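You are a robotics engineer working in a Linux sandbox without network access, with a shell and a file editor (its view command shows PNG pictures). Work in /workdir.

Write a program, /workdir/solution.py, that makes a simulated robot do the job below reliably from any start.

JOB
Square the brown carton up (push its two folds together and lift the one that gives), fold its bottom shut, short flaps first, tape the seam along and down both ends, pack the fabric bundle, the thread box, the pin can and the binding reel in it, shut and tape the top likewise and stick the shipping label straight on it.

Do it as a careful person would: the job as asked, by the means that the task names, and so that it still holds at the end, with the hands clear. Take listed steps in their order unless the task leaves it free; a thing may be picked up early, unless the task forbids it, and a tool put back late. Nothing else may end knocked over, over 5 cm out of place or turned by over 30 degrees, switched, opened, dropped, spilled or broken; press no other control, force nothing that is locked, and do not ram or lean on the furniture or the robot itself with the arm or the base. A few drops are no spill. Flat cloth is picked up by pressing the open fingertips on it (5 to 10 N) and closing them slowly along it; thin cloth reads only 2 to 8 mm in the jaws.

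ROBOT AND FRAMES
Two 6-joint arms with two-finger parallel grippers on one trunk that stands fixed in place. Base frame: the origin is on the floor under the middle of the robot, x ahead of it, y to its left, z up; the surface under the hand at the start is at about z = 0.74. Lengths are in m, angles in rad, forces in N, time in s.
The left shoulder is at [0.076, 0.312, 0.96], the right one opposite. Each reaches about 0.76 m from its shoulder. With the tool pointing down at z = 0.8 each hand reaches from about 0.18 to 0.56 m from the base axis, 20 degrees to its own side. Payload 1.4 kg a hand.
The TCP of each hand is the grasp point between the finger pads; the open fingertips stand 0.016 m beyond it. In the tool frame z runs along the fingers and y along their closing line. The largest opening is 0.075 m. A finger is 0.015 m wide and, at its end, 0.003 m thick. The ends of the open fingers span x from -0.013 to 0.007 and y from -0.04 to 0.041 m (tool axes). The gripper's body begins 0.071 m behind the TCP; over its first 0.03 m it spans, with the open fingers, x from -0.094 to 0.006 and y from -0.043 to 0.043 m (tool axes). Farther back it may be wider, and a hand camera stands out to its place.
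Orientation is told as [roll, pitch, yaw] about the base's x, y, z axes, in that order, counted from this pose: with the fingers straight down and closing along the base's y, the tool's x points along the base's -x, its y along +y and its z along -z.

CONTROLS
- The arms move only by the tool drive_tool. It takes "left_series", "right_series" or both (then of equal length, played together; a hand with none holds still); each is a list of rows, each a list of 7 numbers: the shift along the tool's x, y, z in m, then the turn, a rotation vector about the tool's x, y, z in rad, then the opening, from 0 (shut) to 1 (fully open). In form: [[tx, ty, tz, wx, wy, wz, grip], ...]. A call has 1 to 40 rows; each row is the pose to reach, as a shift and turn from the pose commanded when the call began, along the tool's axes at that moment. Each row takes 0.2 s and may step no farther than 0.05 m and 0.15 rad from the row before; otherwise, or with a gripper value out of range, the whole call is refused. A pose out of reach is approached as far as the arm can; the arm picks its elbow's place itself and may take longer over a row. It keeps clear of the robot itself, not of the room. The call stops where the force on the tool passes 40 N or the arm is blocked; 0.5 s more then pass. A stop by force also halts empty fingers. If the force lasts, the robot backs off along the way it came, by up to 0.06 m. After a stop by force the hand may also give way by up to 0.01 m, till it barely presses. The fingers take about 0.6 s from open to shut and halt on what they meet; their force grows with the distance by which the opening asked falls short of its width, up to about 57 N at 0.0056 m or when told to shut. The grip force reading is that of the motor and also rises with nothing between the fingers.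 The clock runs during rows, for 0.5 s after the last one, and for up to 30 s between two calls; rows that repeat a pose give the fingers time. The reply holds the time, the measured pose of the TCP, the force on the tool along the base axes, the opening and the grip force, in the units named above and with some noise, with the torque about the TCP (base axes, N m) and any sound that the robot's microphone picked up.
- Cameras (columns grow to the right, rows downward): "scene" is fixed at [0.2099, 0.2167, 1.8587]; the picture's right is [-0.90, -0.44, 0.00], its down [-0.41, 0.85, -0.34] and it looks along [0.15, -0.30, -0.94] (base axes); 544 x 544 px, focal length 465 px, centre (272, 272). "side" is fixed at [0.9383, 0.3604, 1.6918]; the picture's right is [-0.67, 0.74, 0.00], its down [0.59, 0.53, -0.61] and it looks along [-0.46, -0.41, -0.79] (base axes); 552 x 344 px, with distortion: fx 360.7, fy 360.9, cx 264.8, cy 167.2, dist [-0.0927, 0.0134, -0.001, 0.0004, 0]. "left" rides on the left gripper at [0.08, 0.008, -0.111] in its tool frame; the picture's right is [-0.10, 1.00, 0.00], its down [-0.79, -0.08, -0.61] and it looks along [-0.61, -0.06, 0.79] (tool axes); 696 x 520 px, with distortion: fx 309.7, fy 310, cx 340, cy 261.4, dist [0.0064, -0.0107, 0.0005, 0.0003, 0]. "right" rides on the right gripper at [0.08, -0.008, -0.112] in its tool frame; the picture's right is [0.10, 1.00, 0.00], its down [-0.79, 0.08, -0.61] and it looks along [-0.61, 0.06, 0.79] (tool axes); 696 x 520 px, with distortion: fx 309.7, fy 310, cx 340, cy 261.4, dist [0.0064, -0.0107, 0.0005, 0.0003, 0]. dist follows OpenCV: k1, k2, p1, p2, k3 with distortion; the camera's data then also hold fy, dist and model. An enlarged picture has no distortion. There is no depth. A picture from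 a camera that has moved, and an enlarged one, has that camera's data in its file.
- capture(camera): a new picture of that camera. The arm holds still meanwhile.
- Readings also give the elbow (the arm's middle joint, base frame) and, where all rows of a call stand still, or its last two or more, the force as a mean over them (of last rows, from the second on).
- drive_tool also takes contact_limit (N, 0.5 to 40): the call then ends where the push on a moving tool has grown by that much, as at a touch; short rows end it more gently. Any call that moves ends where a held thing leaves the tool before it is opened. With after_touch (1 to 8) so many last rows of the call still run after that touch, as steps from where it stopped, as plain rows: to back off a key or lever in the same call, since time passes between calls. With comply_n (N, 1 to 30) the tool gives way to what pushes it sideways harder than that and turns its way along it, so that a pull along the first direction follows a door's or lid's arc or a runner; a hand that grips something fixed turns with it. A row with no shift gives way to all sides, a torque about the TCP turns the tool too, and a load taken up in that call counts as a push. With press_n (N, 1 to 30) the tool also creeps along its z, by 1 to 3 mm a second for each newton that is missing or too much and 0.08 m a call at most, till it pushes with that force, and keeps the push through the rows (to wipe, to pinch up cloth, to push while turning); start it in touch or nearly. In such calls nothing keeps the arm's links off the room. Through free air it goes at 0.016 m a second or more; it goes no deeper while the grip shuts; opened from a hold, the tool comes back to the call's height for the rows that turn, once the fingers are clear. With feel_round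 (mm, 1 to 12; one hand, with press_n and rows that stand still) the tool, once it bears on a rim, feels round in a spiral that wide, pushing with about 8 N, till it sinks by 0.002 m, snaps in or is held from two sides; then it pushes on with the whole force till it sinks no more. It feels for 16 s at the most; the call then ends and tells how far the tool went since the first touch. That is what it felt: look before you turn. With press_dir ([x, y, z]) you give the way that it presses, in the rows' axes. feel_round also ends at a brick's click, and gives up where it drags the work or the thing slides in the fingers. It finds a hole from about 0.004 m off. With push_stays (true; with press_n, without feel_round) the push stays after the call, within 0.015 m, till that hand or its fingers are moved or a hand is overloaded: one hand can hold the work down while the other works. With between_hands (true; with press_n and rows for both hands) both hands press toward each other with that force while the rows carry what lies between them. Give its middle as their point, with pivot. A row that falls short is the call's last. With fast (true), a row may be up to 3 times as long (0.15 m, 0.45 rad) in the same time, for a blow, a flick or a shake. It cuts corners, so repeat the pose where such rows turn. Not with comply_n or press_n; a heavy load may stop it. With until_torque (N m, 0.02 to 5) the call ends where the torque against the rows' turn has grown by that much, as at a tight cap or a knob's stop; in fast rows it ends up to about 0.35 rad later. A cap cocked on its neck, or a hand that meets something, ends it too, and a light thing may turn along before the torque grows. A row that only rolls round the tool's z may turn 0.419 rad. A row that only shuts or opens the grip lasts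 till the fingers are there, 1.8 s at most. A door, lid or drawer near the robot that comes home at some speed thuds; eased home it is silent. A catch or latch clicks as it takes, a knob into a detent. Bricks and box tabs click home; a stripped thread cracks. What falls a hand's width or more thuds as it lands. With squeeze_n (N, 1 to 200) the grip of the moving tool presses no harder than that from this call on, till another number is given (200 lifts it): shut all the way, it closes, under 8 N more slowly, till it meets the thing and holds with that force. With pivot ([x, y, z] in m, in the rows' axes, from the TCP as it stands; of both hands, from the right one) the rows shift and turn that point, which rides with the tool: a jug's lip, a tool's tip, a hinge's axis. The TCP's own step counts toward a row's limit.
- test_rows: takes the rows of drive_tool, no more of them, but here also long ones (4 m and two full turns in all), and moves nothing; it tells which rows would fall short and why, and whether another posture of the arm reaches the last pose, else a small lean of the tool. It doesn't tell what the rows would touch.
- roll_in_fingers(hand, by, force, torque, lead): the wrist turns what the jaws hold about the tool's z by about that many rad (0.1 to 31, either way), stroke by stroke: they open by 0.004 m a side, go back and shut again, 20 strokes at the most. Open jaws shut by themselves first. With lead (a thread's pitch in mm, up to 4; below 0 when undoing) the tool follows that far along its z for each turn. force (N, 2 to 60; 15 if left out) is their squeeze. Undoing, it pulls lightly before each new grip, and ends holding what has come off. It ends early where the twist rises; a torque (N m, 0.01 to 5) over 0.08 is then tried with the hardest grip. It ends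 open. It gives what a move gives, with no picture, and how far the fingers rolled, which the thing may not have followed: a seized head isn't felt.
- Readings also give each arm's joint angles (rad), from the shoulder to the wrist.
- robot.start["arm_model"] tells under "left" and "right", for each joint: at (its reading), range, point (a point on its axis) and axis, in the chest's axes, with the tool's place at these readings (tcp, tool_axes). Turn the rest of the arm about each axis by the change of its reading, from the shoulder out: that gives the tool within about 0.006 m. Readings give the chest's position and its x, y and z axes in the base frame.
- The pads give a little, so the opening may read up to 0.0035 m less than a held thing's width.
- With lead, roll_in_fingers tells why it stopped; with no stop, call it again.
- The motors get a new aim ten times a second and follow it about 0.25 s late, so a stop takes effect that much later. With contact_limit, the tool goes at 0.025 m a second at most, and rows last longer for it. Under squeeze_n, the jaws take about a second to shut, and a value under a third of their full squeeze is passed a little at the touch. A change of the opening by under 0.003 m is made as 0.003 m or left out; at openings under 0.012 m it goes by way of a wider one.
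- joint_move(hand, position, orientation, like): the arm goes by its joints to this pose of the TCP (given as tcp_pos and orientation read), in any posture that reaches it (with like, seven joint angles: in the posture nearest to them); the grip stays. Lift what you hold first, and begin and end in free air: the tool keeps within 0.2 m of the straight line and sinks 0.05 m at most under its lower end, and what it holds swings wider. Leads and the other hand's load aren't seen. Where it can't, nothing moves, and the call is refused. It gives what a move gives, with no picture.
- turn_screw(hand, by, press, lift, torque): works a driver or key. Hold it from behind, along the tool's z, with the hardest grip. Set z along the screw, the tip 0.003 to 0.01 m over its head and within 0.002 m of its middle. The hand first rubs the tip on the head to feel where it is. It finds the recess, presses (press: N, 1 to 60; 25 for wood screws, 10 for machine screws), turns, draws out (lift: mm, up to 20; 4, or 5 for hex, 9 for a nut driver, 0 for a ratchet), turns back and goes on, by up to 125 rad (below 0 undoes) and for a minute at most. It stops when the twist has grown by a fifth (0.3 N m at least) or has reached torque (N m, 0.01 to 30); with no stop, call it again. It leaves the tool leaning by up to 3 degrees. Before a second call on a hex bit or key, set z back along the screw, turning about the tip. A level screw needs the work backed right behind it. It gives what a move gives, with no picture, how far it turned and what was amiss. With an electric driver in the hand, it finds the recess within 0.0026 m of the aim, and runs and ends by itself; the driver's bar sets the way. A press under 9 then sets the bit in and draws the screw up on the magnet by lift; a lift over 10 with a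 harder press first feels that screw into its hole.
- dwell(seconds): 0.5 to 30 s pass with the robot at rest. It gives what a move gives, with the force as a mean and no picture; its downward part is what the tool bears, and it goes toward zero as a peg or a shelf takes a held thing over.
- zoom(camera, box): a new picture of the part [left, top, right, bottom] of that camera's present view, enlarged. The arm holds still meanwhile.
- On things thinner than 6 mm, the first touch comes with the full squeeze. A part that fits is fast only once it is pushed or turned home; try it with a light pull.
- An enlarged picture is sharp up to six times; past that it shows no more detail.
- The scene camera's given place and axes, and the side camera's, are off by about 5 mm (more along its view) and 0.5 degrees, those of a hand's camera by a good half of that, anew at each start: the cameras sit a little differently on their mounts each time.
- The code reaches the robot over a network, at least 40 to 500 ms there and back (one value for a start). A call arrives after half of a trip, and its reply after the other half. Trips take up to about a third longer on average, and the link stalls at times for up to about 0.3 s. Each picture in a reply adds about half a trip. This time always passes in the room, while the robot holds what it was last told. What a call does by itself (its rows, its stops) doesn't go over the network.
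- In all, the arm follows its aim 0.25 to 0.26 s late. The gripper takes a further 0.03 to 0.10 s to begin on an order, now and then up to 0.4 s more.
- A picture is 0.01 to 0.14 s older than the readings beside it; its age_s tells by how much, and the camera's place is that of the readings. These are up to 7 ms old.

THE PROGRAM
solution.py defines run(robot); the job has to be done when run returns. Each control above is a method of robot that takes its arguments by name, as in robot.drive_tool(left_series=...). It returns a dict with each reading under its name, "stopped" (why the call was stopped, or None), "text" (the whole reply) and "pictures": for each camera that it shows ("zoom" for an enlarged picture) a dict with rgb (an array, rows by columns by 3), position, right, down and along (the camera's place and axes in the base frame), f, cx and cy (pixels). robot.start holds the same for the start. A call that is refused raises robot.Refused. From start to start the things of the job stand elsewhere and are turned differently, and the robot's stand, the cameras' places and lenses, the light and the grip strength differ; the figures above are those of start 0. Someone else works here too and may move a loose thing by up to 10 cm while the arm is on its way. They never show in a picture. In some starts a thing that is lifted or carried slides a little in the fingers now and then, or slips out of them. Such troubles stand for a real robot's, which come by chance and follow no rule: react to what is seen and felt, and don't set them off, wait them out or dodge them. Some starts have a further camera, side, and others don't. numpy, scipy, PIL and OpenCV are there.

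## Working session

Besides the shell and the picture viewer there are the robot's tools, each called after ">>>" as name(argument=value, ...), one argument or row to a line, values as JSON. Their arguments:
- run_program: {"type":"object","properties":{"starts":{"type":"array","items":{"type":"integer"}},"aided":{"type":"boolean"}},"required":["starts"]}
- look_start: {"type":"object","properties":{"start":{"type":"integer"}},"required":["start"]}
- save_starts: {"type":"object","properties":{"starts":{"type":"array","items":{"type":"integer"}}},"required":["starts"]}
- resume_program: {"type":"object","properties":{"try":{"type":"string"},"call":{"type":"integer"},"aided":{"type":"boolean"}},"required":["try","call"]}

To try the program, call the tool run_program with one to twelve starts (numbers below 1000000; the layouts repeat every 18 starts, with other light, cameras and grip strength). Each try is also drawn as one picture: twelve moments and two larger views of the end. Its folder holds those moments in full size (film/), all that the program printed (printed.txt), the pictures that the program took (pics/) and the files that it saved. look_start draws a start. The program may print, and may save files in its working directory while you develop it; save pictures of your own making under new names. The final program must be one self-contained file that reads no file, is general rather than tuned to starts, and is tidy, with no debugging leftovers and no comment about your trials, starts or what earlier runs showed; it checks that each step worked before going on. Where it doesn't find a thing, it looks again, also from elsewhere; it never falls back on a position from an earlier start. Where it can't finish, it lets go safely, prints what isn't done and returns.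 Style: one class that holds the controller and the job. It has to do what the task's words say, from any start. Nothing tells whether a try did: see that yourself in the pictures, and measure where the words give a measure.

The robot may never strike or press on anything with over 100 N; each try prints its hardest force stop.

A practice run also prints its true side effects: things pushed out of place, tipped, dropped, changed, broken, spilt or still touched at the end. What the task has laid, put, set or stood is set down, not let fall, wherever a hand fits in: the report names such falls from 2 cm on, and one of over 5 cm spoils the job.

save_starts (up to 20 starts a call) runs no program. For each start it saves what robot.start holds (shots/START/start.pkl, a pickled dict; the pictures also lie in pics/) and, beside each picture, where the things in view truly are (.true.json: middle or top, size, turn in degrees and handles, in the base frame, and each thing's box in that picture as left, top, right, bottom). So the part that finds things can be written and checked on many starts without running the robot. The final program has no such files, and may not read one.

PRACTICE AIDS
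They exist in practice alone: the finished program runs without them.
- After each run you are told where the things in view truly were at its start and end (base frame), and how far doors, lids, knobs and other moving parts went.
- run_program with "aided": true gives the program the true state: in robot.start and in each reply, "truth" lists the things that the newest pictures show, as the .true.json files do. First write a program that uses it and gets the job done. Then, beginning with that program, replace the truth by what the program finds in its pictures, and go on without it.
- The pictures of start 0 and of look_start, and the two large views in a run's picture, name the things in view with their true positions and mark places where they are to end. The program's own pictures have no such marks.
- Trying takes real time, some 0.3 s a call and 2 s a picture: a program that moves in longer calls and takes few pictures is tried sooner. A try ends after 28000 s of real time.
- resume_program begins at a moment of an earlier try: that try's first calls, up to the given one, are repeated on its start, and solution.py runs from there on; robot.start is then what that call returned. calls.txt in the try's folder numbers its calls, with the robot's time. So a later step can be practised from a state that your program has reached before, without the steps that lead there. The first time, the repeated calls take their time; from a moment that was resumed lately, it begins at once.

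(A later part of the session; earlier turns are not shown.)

```bash
cd /workdir; ls
```

```text
cal.py
cal2.py
cal3.py
cam.py
dry.py
e1.py
e10.py
e11.py
e12.py
e13.py
e14.py
e15.py
e16.py
e17.py
e18.py
e19.py
e2.py
e20.py
e21.py
e22.py
e23.py
e24.py
e25.py
e26.py
e27.py
e28.py
e29.py
e3.py
e30.py
e31.py
e4.py
e5.py
e6.py
e7.py
e8.py
e9.py
geo.py
kin.py
lg.py
lib0.py
lib1.py
maps.py
mk.py
mont.py
pics
runs
shots
solution.py
src
start0
t.py
t2.py
tv.py
v
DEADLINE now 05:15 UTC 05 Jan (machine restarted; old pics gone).
Runs 046/047 (e22.py, lib1 Gun class): tape pays out ('heard: rip' in reply text) when roller is pressed on end wall with 5.5 N (not with 2.8 N), on top with ~3 N down. Pay-out tension tiny (<1 N). Roller soft: .17 N/mm, z and m coupled; roller touches wall at u=.110, top at z=+.018 (read).
Run 048 (e22.py): tape from wall (6 N) over the edge to u=.017 holds both flaps at 90 after left lifts. 048_start5@121 (log 48 last) = half taped, left lifted.
Run 049: tape is laid only where roller presses >=~3 N (short gaps get filled); 'heard: snap' when roller is ~.12 from last stuck point. Last wall needs left brace on far flap: only has clearance at psi -40..-45 (tip u=0,m=.055, z=-Z+.35rad-.4tang, J6 roll -100). geo.gun_spheres/gun_pose.
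PLAN: short flaps+hold at psi -85; far pinch carries to -62; near pinch carries to -42; tape; two-fingertip press rotates to -90; two 90deg two-hand squeeze turns on end walls (tools sweep forward->down).
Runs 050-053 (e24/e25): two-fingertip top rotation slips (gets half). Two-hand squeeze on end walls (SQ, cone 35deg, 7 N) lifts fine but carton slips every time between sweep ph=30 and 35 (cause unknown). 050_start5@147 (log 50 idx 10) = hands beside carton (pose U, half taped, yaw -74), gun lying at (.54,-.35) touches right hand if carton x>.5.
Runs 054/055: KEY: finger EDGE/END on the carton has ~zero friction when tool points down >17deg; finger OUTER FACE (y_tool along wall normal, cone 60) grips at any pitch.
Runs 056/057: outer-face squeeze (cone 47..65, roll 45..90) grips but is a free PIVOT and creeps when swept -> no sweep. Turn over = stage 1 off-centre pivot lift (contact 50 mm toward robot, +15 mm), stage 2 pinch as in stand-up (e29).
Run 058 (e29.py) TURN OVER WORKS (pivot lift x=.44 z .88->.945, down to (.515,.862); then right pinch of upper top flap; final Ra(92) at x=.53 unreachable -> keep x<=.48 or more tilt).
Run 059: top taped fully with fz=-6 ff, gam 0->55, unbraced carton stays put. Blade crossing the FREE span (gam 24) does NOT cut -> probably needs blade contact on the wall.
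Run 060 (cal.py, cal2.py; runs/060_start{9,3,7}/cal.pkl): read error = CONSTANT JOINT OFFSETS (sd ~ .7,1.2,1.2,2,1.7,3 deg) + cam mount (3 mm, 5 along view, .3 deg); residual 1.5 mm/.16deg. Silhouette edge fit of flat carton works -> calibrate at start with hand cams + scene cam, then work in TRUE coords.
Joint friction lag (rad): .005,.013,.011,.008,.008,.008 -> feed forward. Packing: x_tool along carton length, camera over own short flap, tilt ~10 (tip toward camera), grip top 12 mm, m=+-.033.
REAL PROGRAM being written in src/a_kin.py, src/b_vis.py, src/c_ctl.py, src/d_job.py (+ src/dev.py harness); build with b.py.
```

```bash
cd /workdir; cat src/a_kin.py src/b_vis.py
```

```text
"""Squares a flat carton, tapes its bottom, packs it, tapes its top and labels it.

Lengths are in m, forces in N, joint angles in rad and all other angles in degrees.
A hand's pose is that of its fingertips. The arms are soft, so a force is exerted by
aiming each joint beyond its place by the torque wanted over its stiffness.
"""
import itertools
from collections import namedtuple

import cv2
import numpy as np
from scipy.ndimage import map_coordinates
from scipy.optimize import least_squares
from scipy.spatial.transform import Rotation

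# ---------------------------------------------------------------- geometry

X, Y, Z = np.eye(3)
ZERO = np.zeros(3)
DOWN = np.diag([-1., 1., -1.])
TABLE = 0.74

Pose = namedtuple('Pose', 'p R')
# A waypoint: the grip (None keeps it) and the force exerted at the point `at` of the tool.
Way = namedtuple('Way', 'p R grip force at', defaults=(None, ZERO, ZERO))


def vec(*values):
    return np.array(values, float)


def norm(v):
    return np.linalg.norm(v, axis=-1)


def unit(v):
    return v / norm(v)


def sin(degrees):
    return np.sin(np.radians(degrees))


def cos(degrees):
    return np.cos(np.radians(degrees))


def bearing(v):
    return np.degrees(np.arctan2(v[1], v[0]))


def rotation(vector):
    return cv2.Rodrigues(np.array(vector, float))[0]


def rotation_vector(R):
    return Rotation.from_matrix(R).as_rotvec()


def turn(axis, degrees):
    return rotation(axis * np.radians(degrees))


def pointing(z, x):
    """Tool axes with z as given and x as near as can be to the one given."""
    z = unit(z)
    x = unit(x - z * (x @ z))
    return np.column_stack([x, np.cross(z, x), z])


def lying(x, y, yaw, z=TABLE):
    return Pose(vec(x, y, z), turn(Z, yaw))


def on(frame, local):
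    """A pose or waypoint given in a frame, told in the frame's parent."""
    placed = local._replace(p=frame.p + frame.R @ local.p, R=frame.R @ local.R)
    return placed._replace(force=frame.R @ local.force) if isinstance(local, Way) else placed


def inverse(pose):
    return Pose(-pose.R.T @ pose.p, pose.R.T)


def shifted(pose, by, **changes):
    return pose._replace(p=pose.p + by, **changes)


def nudged(pose, error):
    """The pose after a shift and a rotation vector, both along its own axes."""
    return on(pose, Pose(error[:3], rotation(error[3:6])))


def between(a, b, share):
    return Pose(a.p + (b.p - a.p) * share, rotation(rotation_vector(b.R @ a.R.T) * share) @ a.R)


def carried(frame, balls):
    """Rows of x, y, z and radius, given in a frame, told in the frame's parent."""
    return np.column_stack([frame.p + balls[:, :3] @ frame.R.T, balls[:, 3]])


# ---------------------------------------------------------------- the arms

SIDE = {'left': 1., 'right': -1.}
OTHER = {'left': 'right', 'right': 'left'}
UPPER_ARM, FOREARM, FOREARM_BEND = 0.264, np.hypot(.245, .06), np.arctan2(.06, .245)
WRIST_LINK, WRIST_TO_TIP, TIP_TO_TCP = 0.074, vec(.044, 0, .1823), vec(0, 0, -.016)
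FLANGE = np.array([[0, 0, 1.], [0, 1, 0], [-1, 0, 0]])
LOWEST = vec(-2.58, -1.535, FOREARM_BEND + .1, -1.535, .035, -2.059)
HIGHEST = vec(3., 2.059, 3.054, 1.535, 3.106, 2.059)
STIFFNESS = vec(80, 80, 80, 10, 10, 10)
FRICTION_LAG = vec(.004, .011, .010, .007, .007, .007)
JAWS = 0.075


def base(hand):
    return vec(.06, .3 * SIDE[hand], .96)


def outward(hand, p):
    """The level direction from the arm's base to a point."""
    return unit((p - base(hand)) * vec(1, 1, 0))


def chain(hand, q):
    """The fingertips' pose, a point on each joint's axis, and these axes."""
    side = SIDE[hand]
    swing = rotation(Z * -side * q[0])
    shoulder = base(hand) + swing[:, 0] * .02
    elbow = shoulder + swing @ vec(np.sin(q[1]), 0, np.cos(q[1])) * UPPER_ARM
    forearm = swing @ rotation(Y * (q[1] + q[2] - np.pi / 2))
    knuckle = elbow + forearm @ vec(.245, 0, .06)
    link = forearm @ rotation(Y * q[3])
    wrist = knuckle + link[:, 0] * WRIST_LINK
    R = link @ rotation(Z * side * (q[4] - np.pi / 2)) @ rotation(X * -side * q[5]) @ FLANGE
    points = np.array([base(hand), shoulder, elbow, knuckle, wrist, wrist])
    axes = np.array([-side * Z, *[swing[:, 1]] * 3, side * link[:, 2], -side * R[:, 2]])
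    return Pose(wrist + R @ WRIST_TO_TIP, R), points, axes


def forward(hand, q):
    return chain(hand, q)[0]


def solve(hand, pose):
    """Joint angles for a pose; they lie outside their ranges where it is out of reach."""
    side = SIDE[hand]
    wrist = pose.p - pose.R @ WRIST_TO_TIP - base(hand)
    yaw = np.arctan2(wrist[1], wrist[0])
    R = rotation(Z * -yaw) @ pose.R
    swerve, pitch = np.arcsin(np.clip(R[1, 2], -1, 1)), np.arctan2(-R[2, 2], R[0, 2])
    rest = (rotation(Y * pitch) @ rotation(Z * swerve)).T @ R @ FLANGE.T
    out = np.hypot(wrist[0], wrist[1]) - .02 - WRIST_LINK * np.cos(pitch)
    up = wrist[2] + WRIST_LINK * np.sin(pitch)
    bend = np.arccos(np.clip((out ** 2 + up ** 2 - UPPER_ARM ** 2 - FOREARM ** 2)
                             / (2 * UPPER_ARM * FOREARM), -1, 1))
    lift = np.arctan2(out, up) - np.arctan2(FOREARM * np.sin(bend), UPPER_ARM + FOREARM * np.cos(bend))
    elbow = bend + FOREARM_BEND
    return vec(-side * yaw, lift, elbow, pitch - lift - elbow + np.pi / 2,
               side * swerve + np.pi / 2, -side * np.arctan2(rest[2, 1], rest[1, 1]))


def margin(hand, *poses):
    """How far (rad) the joints stay from their limits in all of these poses."""
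    q = np.array([solve(hand, pose) for pose in poses])
    return min((q - LOWEST).min(), (HIGHEST - q).min())


def eased(hand, way):
    """The waypoint with the tool leant outward as far as its reach asks for."""
    axis = np.cross(outward(hand, way.p), Z)
    leant = (way._replace(R=turn(axis, lean) @ way.R) for lean in range(0, 60, 2))
    return next((w for w in leant if margin(hand, w) > .08), way)


FINGER_BALLS = np.array([(0, -.004, .004), (-.004, -.02, .007), (-.008, -.036, .011), (-.028, -.036, .008),
                         (-.008, -.064, .015), (-.035, -.061, .014), (-.06, -.068, .013), (-.082, -.074, .011)])
PALM_BALLS = np.array([(x, y, -.091, .014) for x in (-.005, -.031, -.057, -.083) for y in (-.032, 0, .032)]
                      + [(-.044, 0, z, .033) for z in (-.121, -.151, -.182, -.216)]
                      + [(x, 0, -.134, .007) for x in (0, .025, .05, .075)] + [(.092, 0, -.136, .016)])


def hand_balls(pose, grip):
    """Balls that cover the gripper and its camera."""
    x, z, r = FINGER_BALLS.T
    fingers = [np.column_stack([x, side * (grip * JAWS / 2 + r * .8), z, r]) for side in (1, -1)]
    return carried(pose, np.vstack([*fingers, PALM_BALLS]))


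def arm_balls(hand, q, grip):
    """Balls that cover the whole arm."""
    pose, (_, shoulder, elbow, knuckle, wrist, _), axes = chain(hand, q)
    links = [(*(shoulder + (elbow - shoulder) * t), .04) for t in (.5, .75, 1)]
    links += [(*(elbow + (knuckle - elbow) * t), .033) for t in np.arange(1, 6) / 6]
    links += [(*knuckle, .045), (*(knuckle + wrist) / 2, .035)]
    links += [(*(wrist + axes[4] * SIDE[hand] * d), .032) for d in (.035, .068)]
    return np.vstack([hand_balls(pose, grip), links])


def ball_gap(a, b):
    return (norm(a[:, None, :3] - b[None, :, :3]) - a[:, None, 3] - b[None, :, 3]).min()


def post_gap(balls, posts):
    """The least distance between balls and upright cylinders (x, y, top, radius)."""
    aside = norm(balls[:, None, :2] - posts[None, :, :2]) - posts[None, :, 3]
    above = balls[:, None, 2] - posts[None, :, 2]
    outside = np.hypot(np.maximum(aside, 0), np.maximum(above, 0))
    return (outside + np.minimum(np.maximum(aside, above), 0) - balls[:, None, 3]).min()


# ---------------------------------------------------------------- the things

# The carton's frame lies in the middle of its walls, with y along its length and z toward
# the flaps that are up. Its walls, and their flaps, go round as near, left, far, right.
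Carton = namedtuple('Carton', 'p R skew up down')
HALF_LENGTH, HALF_WIDTH, HALF_HEIGHT, FLAP, CARD = .1015, .078, .0435, .0784, .0035
NEAR, LEFT, FAR, RIGHT = range(4)
END = {'left': LEFT, 'right': RIGHT}
OPEN, SHUT = (0, 0, 0, 0), (90, 90, 90, 90)
ON_ITS_SIDE = np.column_stack([Z, Y, -X])

GUN, LABEL = 'tape gun', 'shipping label'
ITEMS = {'fabric bundle': vec(.104, .053, .033), 'thread box': vec(.09, .046, .03),
         'pin can': vec(.052, .052, .026), 'binding reel': vec(.055, .055, .034)}
LABEL_SIZE, LABEL_HEIGHT = vec(.114, .076, 0), .075
# The gun's frame lies on the table under the handle's front end, with x toward the roller.
GUN_MIDDLE, GUN_WEIGHT = .029, 3.9
GUN_ROLL, GUN_ROLLER, ROLLER_RADIUS = vec(.06, .029, GUN_MIDDLE), vec(.167, -.03, GUN_MIDDLE), .012

# Upright cylinders (x, y, top, radius) that cover each thing; the label's cover its feeder.
POSTS = {name: np.array([(x * (length - width) * .55, 0, height, width * (.5 if length == width else .58))
                         for x in (-1, 0, 1)]) for name, (length, width, height) in ITEMS.items()}
POSTS[GUN] = np.array([(x, 0, .045, .014) for x in np.linspace(-.117, 0, 7)]
                      + [(.06, .029, .058, .054), (.125, -.005, .055, .022), (.16, -.022, .058, .02)])
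POSTS[LABEL] = np.array([(x, y, LABEL_HEIGHT, .02) for x in np.linspace(-.04, .07, 5)
                         for y in np.linspace(-.044, .044, 4)])
# Balls that cover each thing while it is carried.
BALLS = {name: posts * vec(1, 1, .5, 1) for name, posts in POSTS.items()}
BALLS[LABEL] = np.array([(x, y, LABEL_HEIGHT, .01) for x in (-.04, 0, .05) for y in (-.03, .03)])


def standing(x, y, yaw, skew=90, up=OPEN, down=OPEN):
    height = HALF_HEIGHT + (FLAP if down == OPEN else CARD / 2)
    return Carton(*lying(x, y, yaw, TABLE + height), skew, up, down)


def on_its_side(x, y, yaw, skew, down=OPEN):
    """The carton on a long wall with open flaps toward the robot; at a skew of 2 it is flat."""
    height = HALF_WIDTH * sin(skew) + CARD
    return Carton(vec(x, y, TABLE + height), turn(Z, yaw) @ ON_ITS_SIDE, skew, OPEN, down)


def heading(carton):
    return bearing(np.cross(carton.R[:, 1], Z))


def changed(carton, dx, dy, yaw, skew=0):
    """The carton slid, turned and sheared by so much, still resting on the table."""
    rise = HALF_WIDTH * (sin(carton.skew + skew) - sin(carton.skew)) * carton.R[2, 0]
    return shifted(carton, vec(dx, dy, rise), R=turn(Z, yaw) @ carton.R, skew=carton.skew + skew)


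def rim(carton):
    """The frame in the middle between the hinges of the upper long flaps."""
    return on(carton, Pose(Z * HALF_HEIGHT, np.eye(3)))


def blocks_on(frame, blocks):
    """Blocks, each a middle and three half edges, given in a frame, told in its parent."""
    placed = np.array(blocks) @ frame.R.T
    placed[:, 0] += frame.p
    return placed


def hinge(carton, wall):
    """The frame in the middle of a wall's upper crease, with x inward and z up."""
    if wall in (NEAR, FAR):
        middle = vec(sin(carton.skew), -cos(carton.skew), 0) * HALF_WIDTH * (wall - 1)
        return on(carton, lying(*middle[:2], 90 * wall, HALF_HEIGHT))
    return on(carton, lying(0, HALF_LENGTH * (2 - wall), carton.skew + 90 * (wall + 1), HALF_HEIGHT - CARD))


def panels(carton):
    """The carton's walls and flaps as blocks."""
    blocks = []
    for wall in (NEAR, LEFT, FAR, RIGHT):
        half, height = (HALF_WIDTH, HALF_HEIGHT - CARD) if wall % 2 else (HALF_LENGTH, HALF_HEIGHT)
        middle = vec(-CARD / 2, 0, -height)
        local = [(middle, Y * half, Z * height, X * CARD / 2)]
        for end, angle in ((Z, carton.up[wall]), (-Z, carton.down[wall])):
            flap, face = end * cos(angle) + X * sin(angle), end * sin(angle) - X * cos(angle)
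            local.append((middle + end * height + flap * FLAP / 2, Y * (half - .003),
                          flap * FLAP / 2, face * CARD / 2))
        blocks.append(blocks_on(hinge(carton, wall), local))
    return np.vstack(blocks)


def carton_posts(carton):
    grid = np.array([(1, a, b, 0) for a in np.linspace(-.9, .9, 7) for b in (-1, 0, 1)])
    points = (grid @ panels(carton)).reshape(-1, 3)
    return np.column_stack([points, np.full(len(points), .01)])


# ---------------------------------------------------------------- pictures

# A picture, balanced so that the table is white, with its camera's pose (right, down, along) and lens.
View = namedtuple('View', 'p R focal centre bend image')
# A picture redrawn as seen from straight above: rows run along x and columns along y, 1 mm apart.
Plan = namedtuple('Plan', 'corner image')

CORNERS = np.array([(1, *signs) for signs in itertools.product((-1, 1), repeat=3)])
EDGE_MARKS = [(np.insert(vec(1, *signs), axis, t), np.eye(4)[axis]) for axis, count in ((1, 18), (2, 8))
              for signs in itertools.product((-1, 1), repeat=2) for t in np.linspace(-.9, .9, count)]
EDGE_POINTS, EDGE_RUNS = np.array(EDGE_MARKS).swapaxes(0, 1)


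def table_colour(rgb):
    pixels = rgb[::4, ::4].reshape(-1, 3).astype(float)
    grey = pixels[np.ptp(pixels, axis=1) < .22 * pixels.max(1)]
    if len(grey) < 50:
        return np.full(3, 180.)
    return np.median(grey[grey.sum(1) >= .7 * np.percentile(grey.sum(1), 90)], axis=0)


def view_of(picture):
    rgb = np.asarray(picture['rgb'])
    axes = Rotation.from_matrix(np.column_stack([picture[k] for k in ('right', 'down', 'along')])).as_matrix()
    return View(vec(*picture['position']), axes, vec(picture['f'], picture.get('fy', picture['f'])),
                vec(picture['cx'], picture['cy']) - .5, tuple(picture.get('dist', (0, 0)))[:2],
                (rgb / table_colour(rgb)).astype(np.float32))


def project(view, points):
    local = (points - view.p) @ view.R
    flat = np.clip(local[..., :2] / np.maximum(local[..., 2:], 1e-3), -1.5, 1.5)
    square = (flat ** 2).sum(-1, keepdims=True)
    return flat * (1 + view.bend[0] * square + view.bend[1] * square ** 2) * view.focal + view.centre


def ground(view, pixels, z):
    """Where the rays through these pixels meet the level z."""
    flat = (pixels - view.centre) / view.focal
    rays = np.concatenate([flat, np.ones_like(flat[..., :1])], -1) @ view.R.T
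    return view.p + rays * (z - view.p[2]) / np.minimum(rays[..., 2:], -1e-3)


def sample(image, pixels, order=1, outside=0):
    return map_coordinates(image, [pixels[..., 1], pixels[..., 0]], order=order, cval=outside)


def plan_of(view, middle, half, z):
    corner = middle[:2] - half
    x, y = np.meshgrid(*[c + np.arange(round(h * 2000)) / 1000 for c, h in zip(corner, half)], indexing='ij')
    pixels = project(view, np.stack([x, y, np.full_like(x, z)], -1)).astype(np.float32)
    return Plan(corner, cv2.remap(view.image, pixels, None, cv2.INTER_LINEAR))


def shares(image):
    """The shares of red, green and blue in each pixel, and its brightness."""
    smooth = cv2.GaussianBlur(image, (0, 0), .8)
    total = smooth.sum(2) + .05
    return (*np.moveaxis(smooth, 2, 0) / total, total / 3)


def brownness(image):
    r, g, b, _ = shares(image)
    return np.clip(np.minimum(r - g, g - b) / .07 - .15, 0, 1)


def bare(image):
    r, g, b, light = shares(image)
    return (np.ptp([r, g, b], axis=0) < .05) & (light > .62)


def disc(diameter):
    return cv2.getStructuringElement(cv2.MORPH_ELLIPSE, (diameter, diameter))


def patches(plan, mask, bridge=3):
    """The pose, with x along the longer side, and the size of the rectangle round each patch."""
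    mask = cv2.morphologyEx(mask.astype(np.uint8), cv2.MORPH_OPEN, np.ones((2, 2)))
    count, labels, stats, _ = cv2.connectedComponentsWithStats(cv2.dilate(mask, disc(bridge)))
    for i in range(1, count):
        if stats[i, cv2.CC_STAT_AREA] > 300:
            points = np.argwhere((labels == i) & (mask > 0)).astype(np.float32) - .5
            middle, size, angle = cv2.minAreaRect(points)
            pose = lying(*(plan.corner + vec(*middle) / 1000), angle + 90 * (size[1] > size[0]))
            yield pose, vec(max(size), min(size)) / 1000


def patch_like(plan, mask, size, bridge=3, slack=.022):
    """The pose of the patch that has about this size, or None."""
    misfits = [(abs(found - size[:2] - .003).max(), pose) for pose, found in patches(plan, mask, bridge)]
    misfit, pose = min(misfits, key=lambda pair: pair[0], default=(1, None))
    return pose if misfit < slack else None


def bright_disc(plan, radius):
    """The pose of a printed disc that is brighter than what lies all round it, or None."""
    light = cv2.GaussianBlur(plan.image[..., 1], (0, 0), 1)
    score = np.zeros_like(light)
    for angle in range(0, 360, 10):
        inner, outer = (np.roll(light, (-round(r * cos(angle)), -round(r * sin(angle))), (0, 1))
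                        for r in (radius * 1000 - 2.5, radius * 1000 + 2.5))
        score += np.clip((inner - outer) / .06, -1, 1) / 36
    score *= cv2.erode(light, disc(25)) < .85 * cv2.dilate(light, disc(25))
    score *= cv2.blur(plan.image.min(2), (31, 31)) > .75
    score = cv2.GaussianBlur(score, (0, 0), 1)
    best = np.unravel_index(score.argmax(), score.shape)
    return lying(*(plan.corner + vec(*best) / 1000), 0) if score[best] > .7 else None


def detect_item(name, view, middle, half, floor=TABLE):
    size = ITEMS[name]
    if name == 'binding reel':
        return bright_disc(plan_of(view, middle, half, floor + size[2]), size[0] / 2)
    plan = plan_of(view, middle, half, floor + size[2] * (1 if name == 'fabric bundle' else .55))
    r, g, b, light = shares(plan.image)
    if name == 'fabric bundle':
        return patch_like(plan, (b - g > .025) & (r - g > .08) & (r > b) & (light > .55), size, 51)
    if name == 'thread box':
        return patch_like(plan, g - np.maximum(r, b) > .025, size, 45)
    return patch_like(plan, b - np.maximum(r, g) > .06, size, 15, .014)


def detect_gun(view, middle, half):
    def red_part(z, size):
        plan = plan_of(view, middle, half, TABLE + z)
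        r, g, b, _ = shares(plan.image)
        return patch_like(plan, (r - np.maximum(g, b) > .2) & (abs(g - b) < .08), size, slack=.016)

    hub, handle = red_part(.055, vec(.073, .073)), red_part(GUN_MIDDLE, vec(.128, .021))
    if hub is None or handle is None:
        return None
    along = handle.R[:, 0] * np.sign((hub.p - handle.p) @ handle.R[:, 0])
    origin = handle.p + along * ((hub.p - handle.p) @ along - GUN_ROLL[0])
    gun = lying(*origin[:2], bearing(along))
    return gun if norm((on(inverse(gun), hub).p - GUN_ROLL)[:2]) < .012 else None


def detect_label(view, middle, half):
    """The label, bright with the dark feeder on three sides; x points away from its free end."""
    plan = plan_of(view, middle, half, TABLE + LABEL_HEIGHT)
    light = plan.image.mean(2)[::3, ::3]
    dark = ((light < .6) & (light > .02)).astype(np.float32)
    grid = np.dstack([*np.mgrid[-30:31, -30:31] * .003, np.zeros((61, 61))])
    found = []
    for yaw in range(-90, 91, 6):
        x, y, _ = np.moveaxis(grid @ turn(Z, yaw), 2, 0)
        paper = (abs(x) < .057) & (abs(y) < .038)
        feeder = (x > -.025) & (x < .075) & (abs(y) < .056) & ~paper
        score = cv2.filter2D(dark, -1, feeder / feeder.sum() - paper / paper.sum())
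        found.append((score.max(), *np.unravel_index(score.argmax(), score.shape), yaw))
    score, *cell, yaw = max(found)
    if score < .55:
        return None
    label = fit_label(view, lying(*(plan.corner + vec(*cell) * .003), yaw, TABLE + LABEL_HEIGHT))
    return label and shifted(label, -Z * LABEL_HEIGHT)


def detect(name, view, middle, half):
    if name == GUN:
        return detect_gun(view, middle, half)
    return detect_label(view, middle, half) if name == LABEL else detect_item(name, view, middle, half)


def silhouette(view, blocks, shrink=1):
    mask = np.zeros([n // shrink for n in view.image.shape[:2]], np.uint8)
    for corners in (project(view, CORNERS @ blocks) + .5) / shrink - .5:
        cv2.fillConvexPoly(mask, cv2.convexHull(np.int32(corners * 16)), 1, shift=4)
    return mask


def edge_points(blocks):
    return (EDGE_POINTS @ blocks).reshape(-1, 3)


def match_outline(view, blocks, inside, shade, usable, reach):
    """Which edge points lie on the blocks' outline, the edge found beside each, and its normal.

    `inside` is high on the thing; `shade` also falls at its edge and tells where exactly.
    """
    points, mask = edge_points(blocks), silhouette(view, blocks)
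    pixels = project(view, points)
    run = project(view, points + (EDGE_RUNS @ blocks).reshape(-1, 3) * .01) - pixels
    normals = run[:, ::-1] * vec(1, -1) / (norm(run)[:, None] + 1e-9)
    ahead, behind = (sample(mask, pixels + normals * d, 0, 1) for d in (1.5, -1.5))
    which = np.flatnonzero(ahead != behind)
    normals = (normals * np.where(ahead, -1, 1)[:, None])[which, None]
    steps = np.arange(-reach, reach + .1, .25 if reach < 4 else 1)
    line = pixels[which, None] + steps[None, :, None] * normals
    fall = sample(inside, line - normals * 2) - sample(inside, line + normals * 2)
    fall *= sample(usable, line + normals * 4, 0) * (fall > .35)
    if reach < 4:
        fall = (fall > 0) * (sample(shade, line - normals * .7) - sample(shade, line + normals * .7))
    found = fall.max(1, initial=0) > .03
    best = (fall * (1 - .4 * abs(steps) / reach)).argmax(1)
    return which[found], line[np.arange(len(best)), best][found], normals[found, 0]


def misses(view, points, match):
    which, edges, normals = match
    return ((project(view, points[which]) - edges) * normals).sum(1)


def fit_outline(view, shape, spread, inside, shade, usable, reaches):
    """The parameters for which the blocks `shape(parameters)` have the outline seen, and their match."""
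    x = np.zeros(len(spread))
    for reach in reaches:
        match = match_outline(view, shape(x), inside, shade, usable, reach)
        x = least_squares(lambda x: np.r_[misses(view, edge_points(shape(x)), match), x / spread * reach / 5],
                          x, loss='soft_l1', f_scale=max(reach / 8, .5), x_scale=spread, max_nfev=12).x
    return x, match


def fit_label(view, guess):
    """The pose of a level label near the guess, against a darker ground, or None."""
    def placed(x):
        return on(guess, lying(*x, 0))

    def shape(x):
        return blocks_on(placed(x), [np.vstack([ZERO, np.diag(LABEL_SIZE / 2)])])

    blue = cv2.GaussianBlur(view.image[..., 2], (0, 0), .7)
    size = round(.007 * view.focal[0] / norm(view.p - guess.p)) | 1
    paper = np.clip(cv2.morphologyEx(blue, cv2.MORPH_CLOSE, disc(size)) * 2.5 - 1.5, 0, 1)
    x, match = fit_outline(view, shape, vec(.02, .02, 15), paper, blue, np.ones_like(blue),
                           (size * 2, size * 2, size, 3, 2))
    good = abs(misses(view, edge_points(shape(x)), match)) < max(1.5, size / 4)
    return placed(x) if good.sum() > 45 else None


def best_shift(view, blocks, evidence, far):
    """The level shift, up to `far`, that lays the blocks on the most evidence, and how much that is."""
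    middle = blocks[:, 0].mean(0)
    mask = silhouette(view, blocks, 2)
    left, top, width, height = cv2.boundingRect(mask)
    if width == 0:
        return ZERO, -np.inf
    pad = int(far * view.focal[0] / norm(view.p - middle) / 2) + 1
    window = np.pad(evidence, pad)[top:top + height + 2 * pad, left:left + width + 2 * pad]
    scores = cv2.matchTemplate(window, mask[top:top + height, left:left + width].astype(np.float32), cv2.TM_CCORR)
    _, score, _, place = cv2.minMaxLoc(scores)
    return ground(view, project(view, middle) + (vec(*place) - pad) * 2, middle[2]) - middle, score


def card_edges(view):
    return brownness(view.image), -cv2.GaussianBlur(view.image[..., 2], (0, 0), .7)


def fit_carton(view, guesses, usable, far):
    """The carton that explains the picture best, and how well, from 0 to 1."""
    brown, shade = card_edges(view)
    evidence = cv2.resize(((2 * brown - .8) * usable).astype(np.float32), None, fx=.5, fy=.5,
                          interpolation=cv2.INTER_AREA)
    evidence = cv2.GaussianBlur(evidence, (0, 0), 1)
    tried = [(*best_shift(view, panels(guess), evidence, far), guess) for guess in guesses]
    fits = []
    for shift, _, guess in sorted(tried, key=lambda t: -t[1])[:3]:
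        start = shifted(guess, shift)
        shears = guess.skew > 3 and guess.up == guess.down == OPEN
        x, _ = fit_outline(view, lambda x: panels(changed(start, *x)), vec(.02, .02, 10, 10)[:3 + shears],
                           brown, shade, usable, (12, 8, 5, 3))
        carton = changed(start, *x)
        mask = silhouette(view, panels(carton))
        near = cv2.dilate(mask, disc(41)) * usable
        fits.append((carton, (brown * mask * near).sum() / ((np.maximum(brown, mask) * near).sum() + 100)))
    return max(fits, key=lambda fit: fit[1])


def table_edge(plan):
    """The line x = a + b * y along which the table ends toward the robot, as (a, b)."""
    mask = cv2.morphologyEx(bare(plan.image).astype(np.uint8), cv2.MORPH_OPEN, disc(15))[:, ::10]
    x = plan.corner[0] + mask.argmax(0)[mask.any(0)] / 1000
    y = plan.corner[1] + np.flatnonzero(mask.any(0)) / 100
    lines = itertools.product(np.arange(.2, .45, .003), np.arange(-.4, .4, .01))
    return max(lines, key=lambda line: np.maximum(.006 - abs(line[0] + line[1] * y - x), 0).sum())


def likeness(known, seen, usable):
    """The best correlation of a plan's image with a slightly larger one, over all shifts."""
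    known, seen = (cv2.GaussianBlur(image, (0, 0), 1.5) for image in (known, seen))
    rows, columns = known.shape[:2]
    scores = [0]
    for i, j in itertools.product(range(0, seen.shape[0] - rows + 1, 2), repeat=2):
        mask = usable[i:i + rows, j:j + columns]
        if mask.sum() > 200:
            a, b = known[mask], seen[i:i + rows, j:j + columns][mask]
            a, b = (a - a.mean(0)).ravel(), (b - b.mean(0)).ravel()
            scores.append(a @ b / (norm(a) * norm(b) + 1e-6))
    return max(scores)
```

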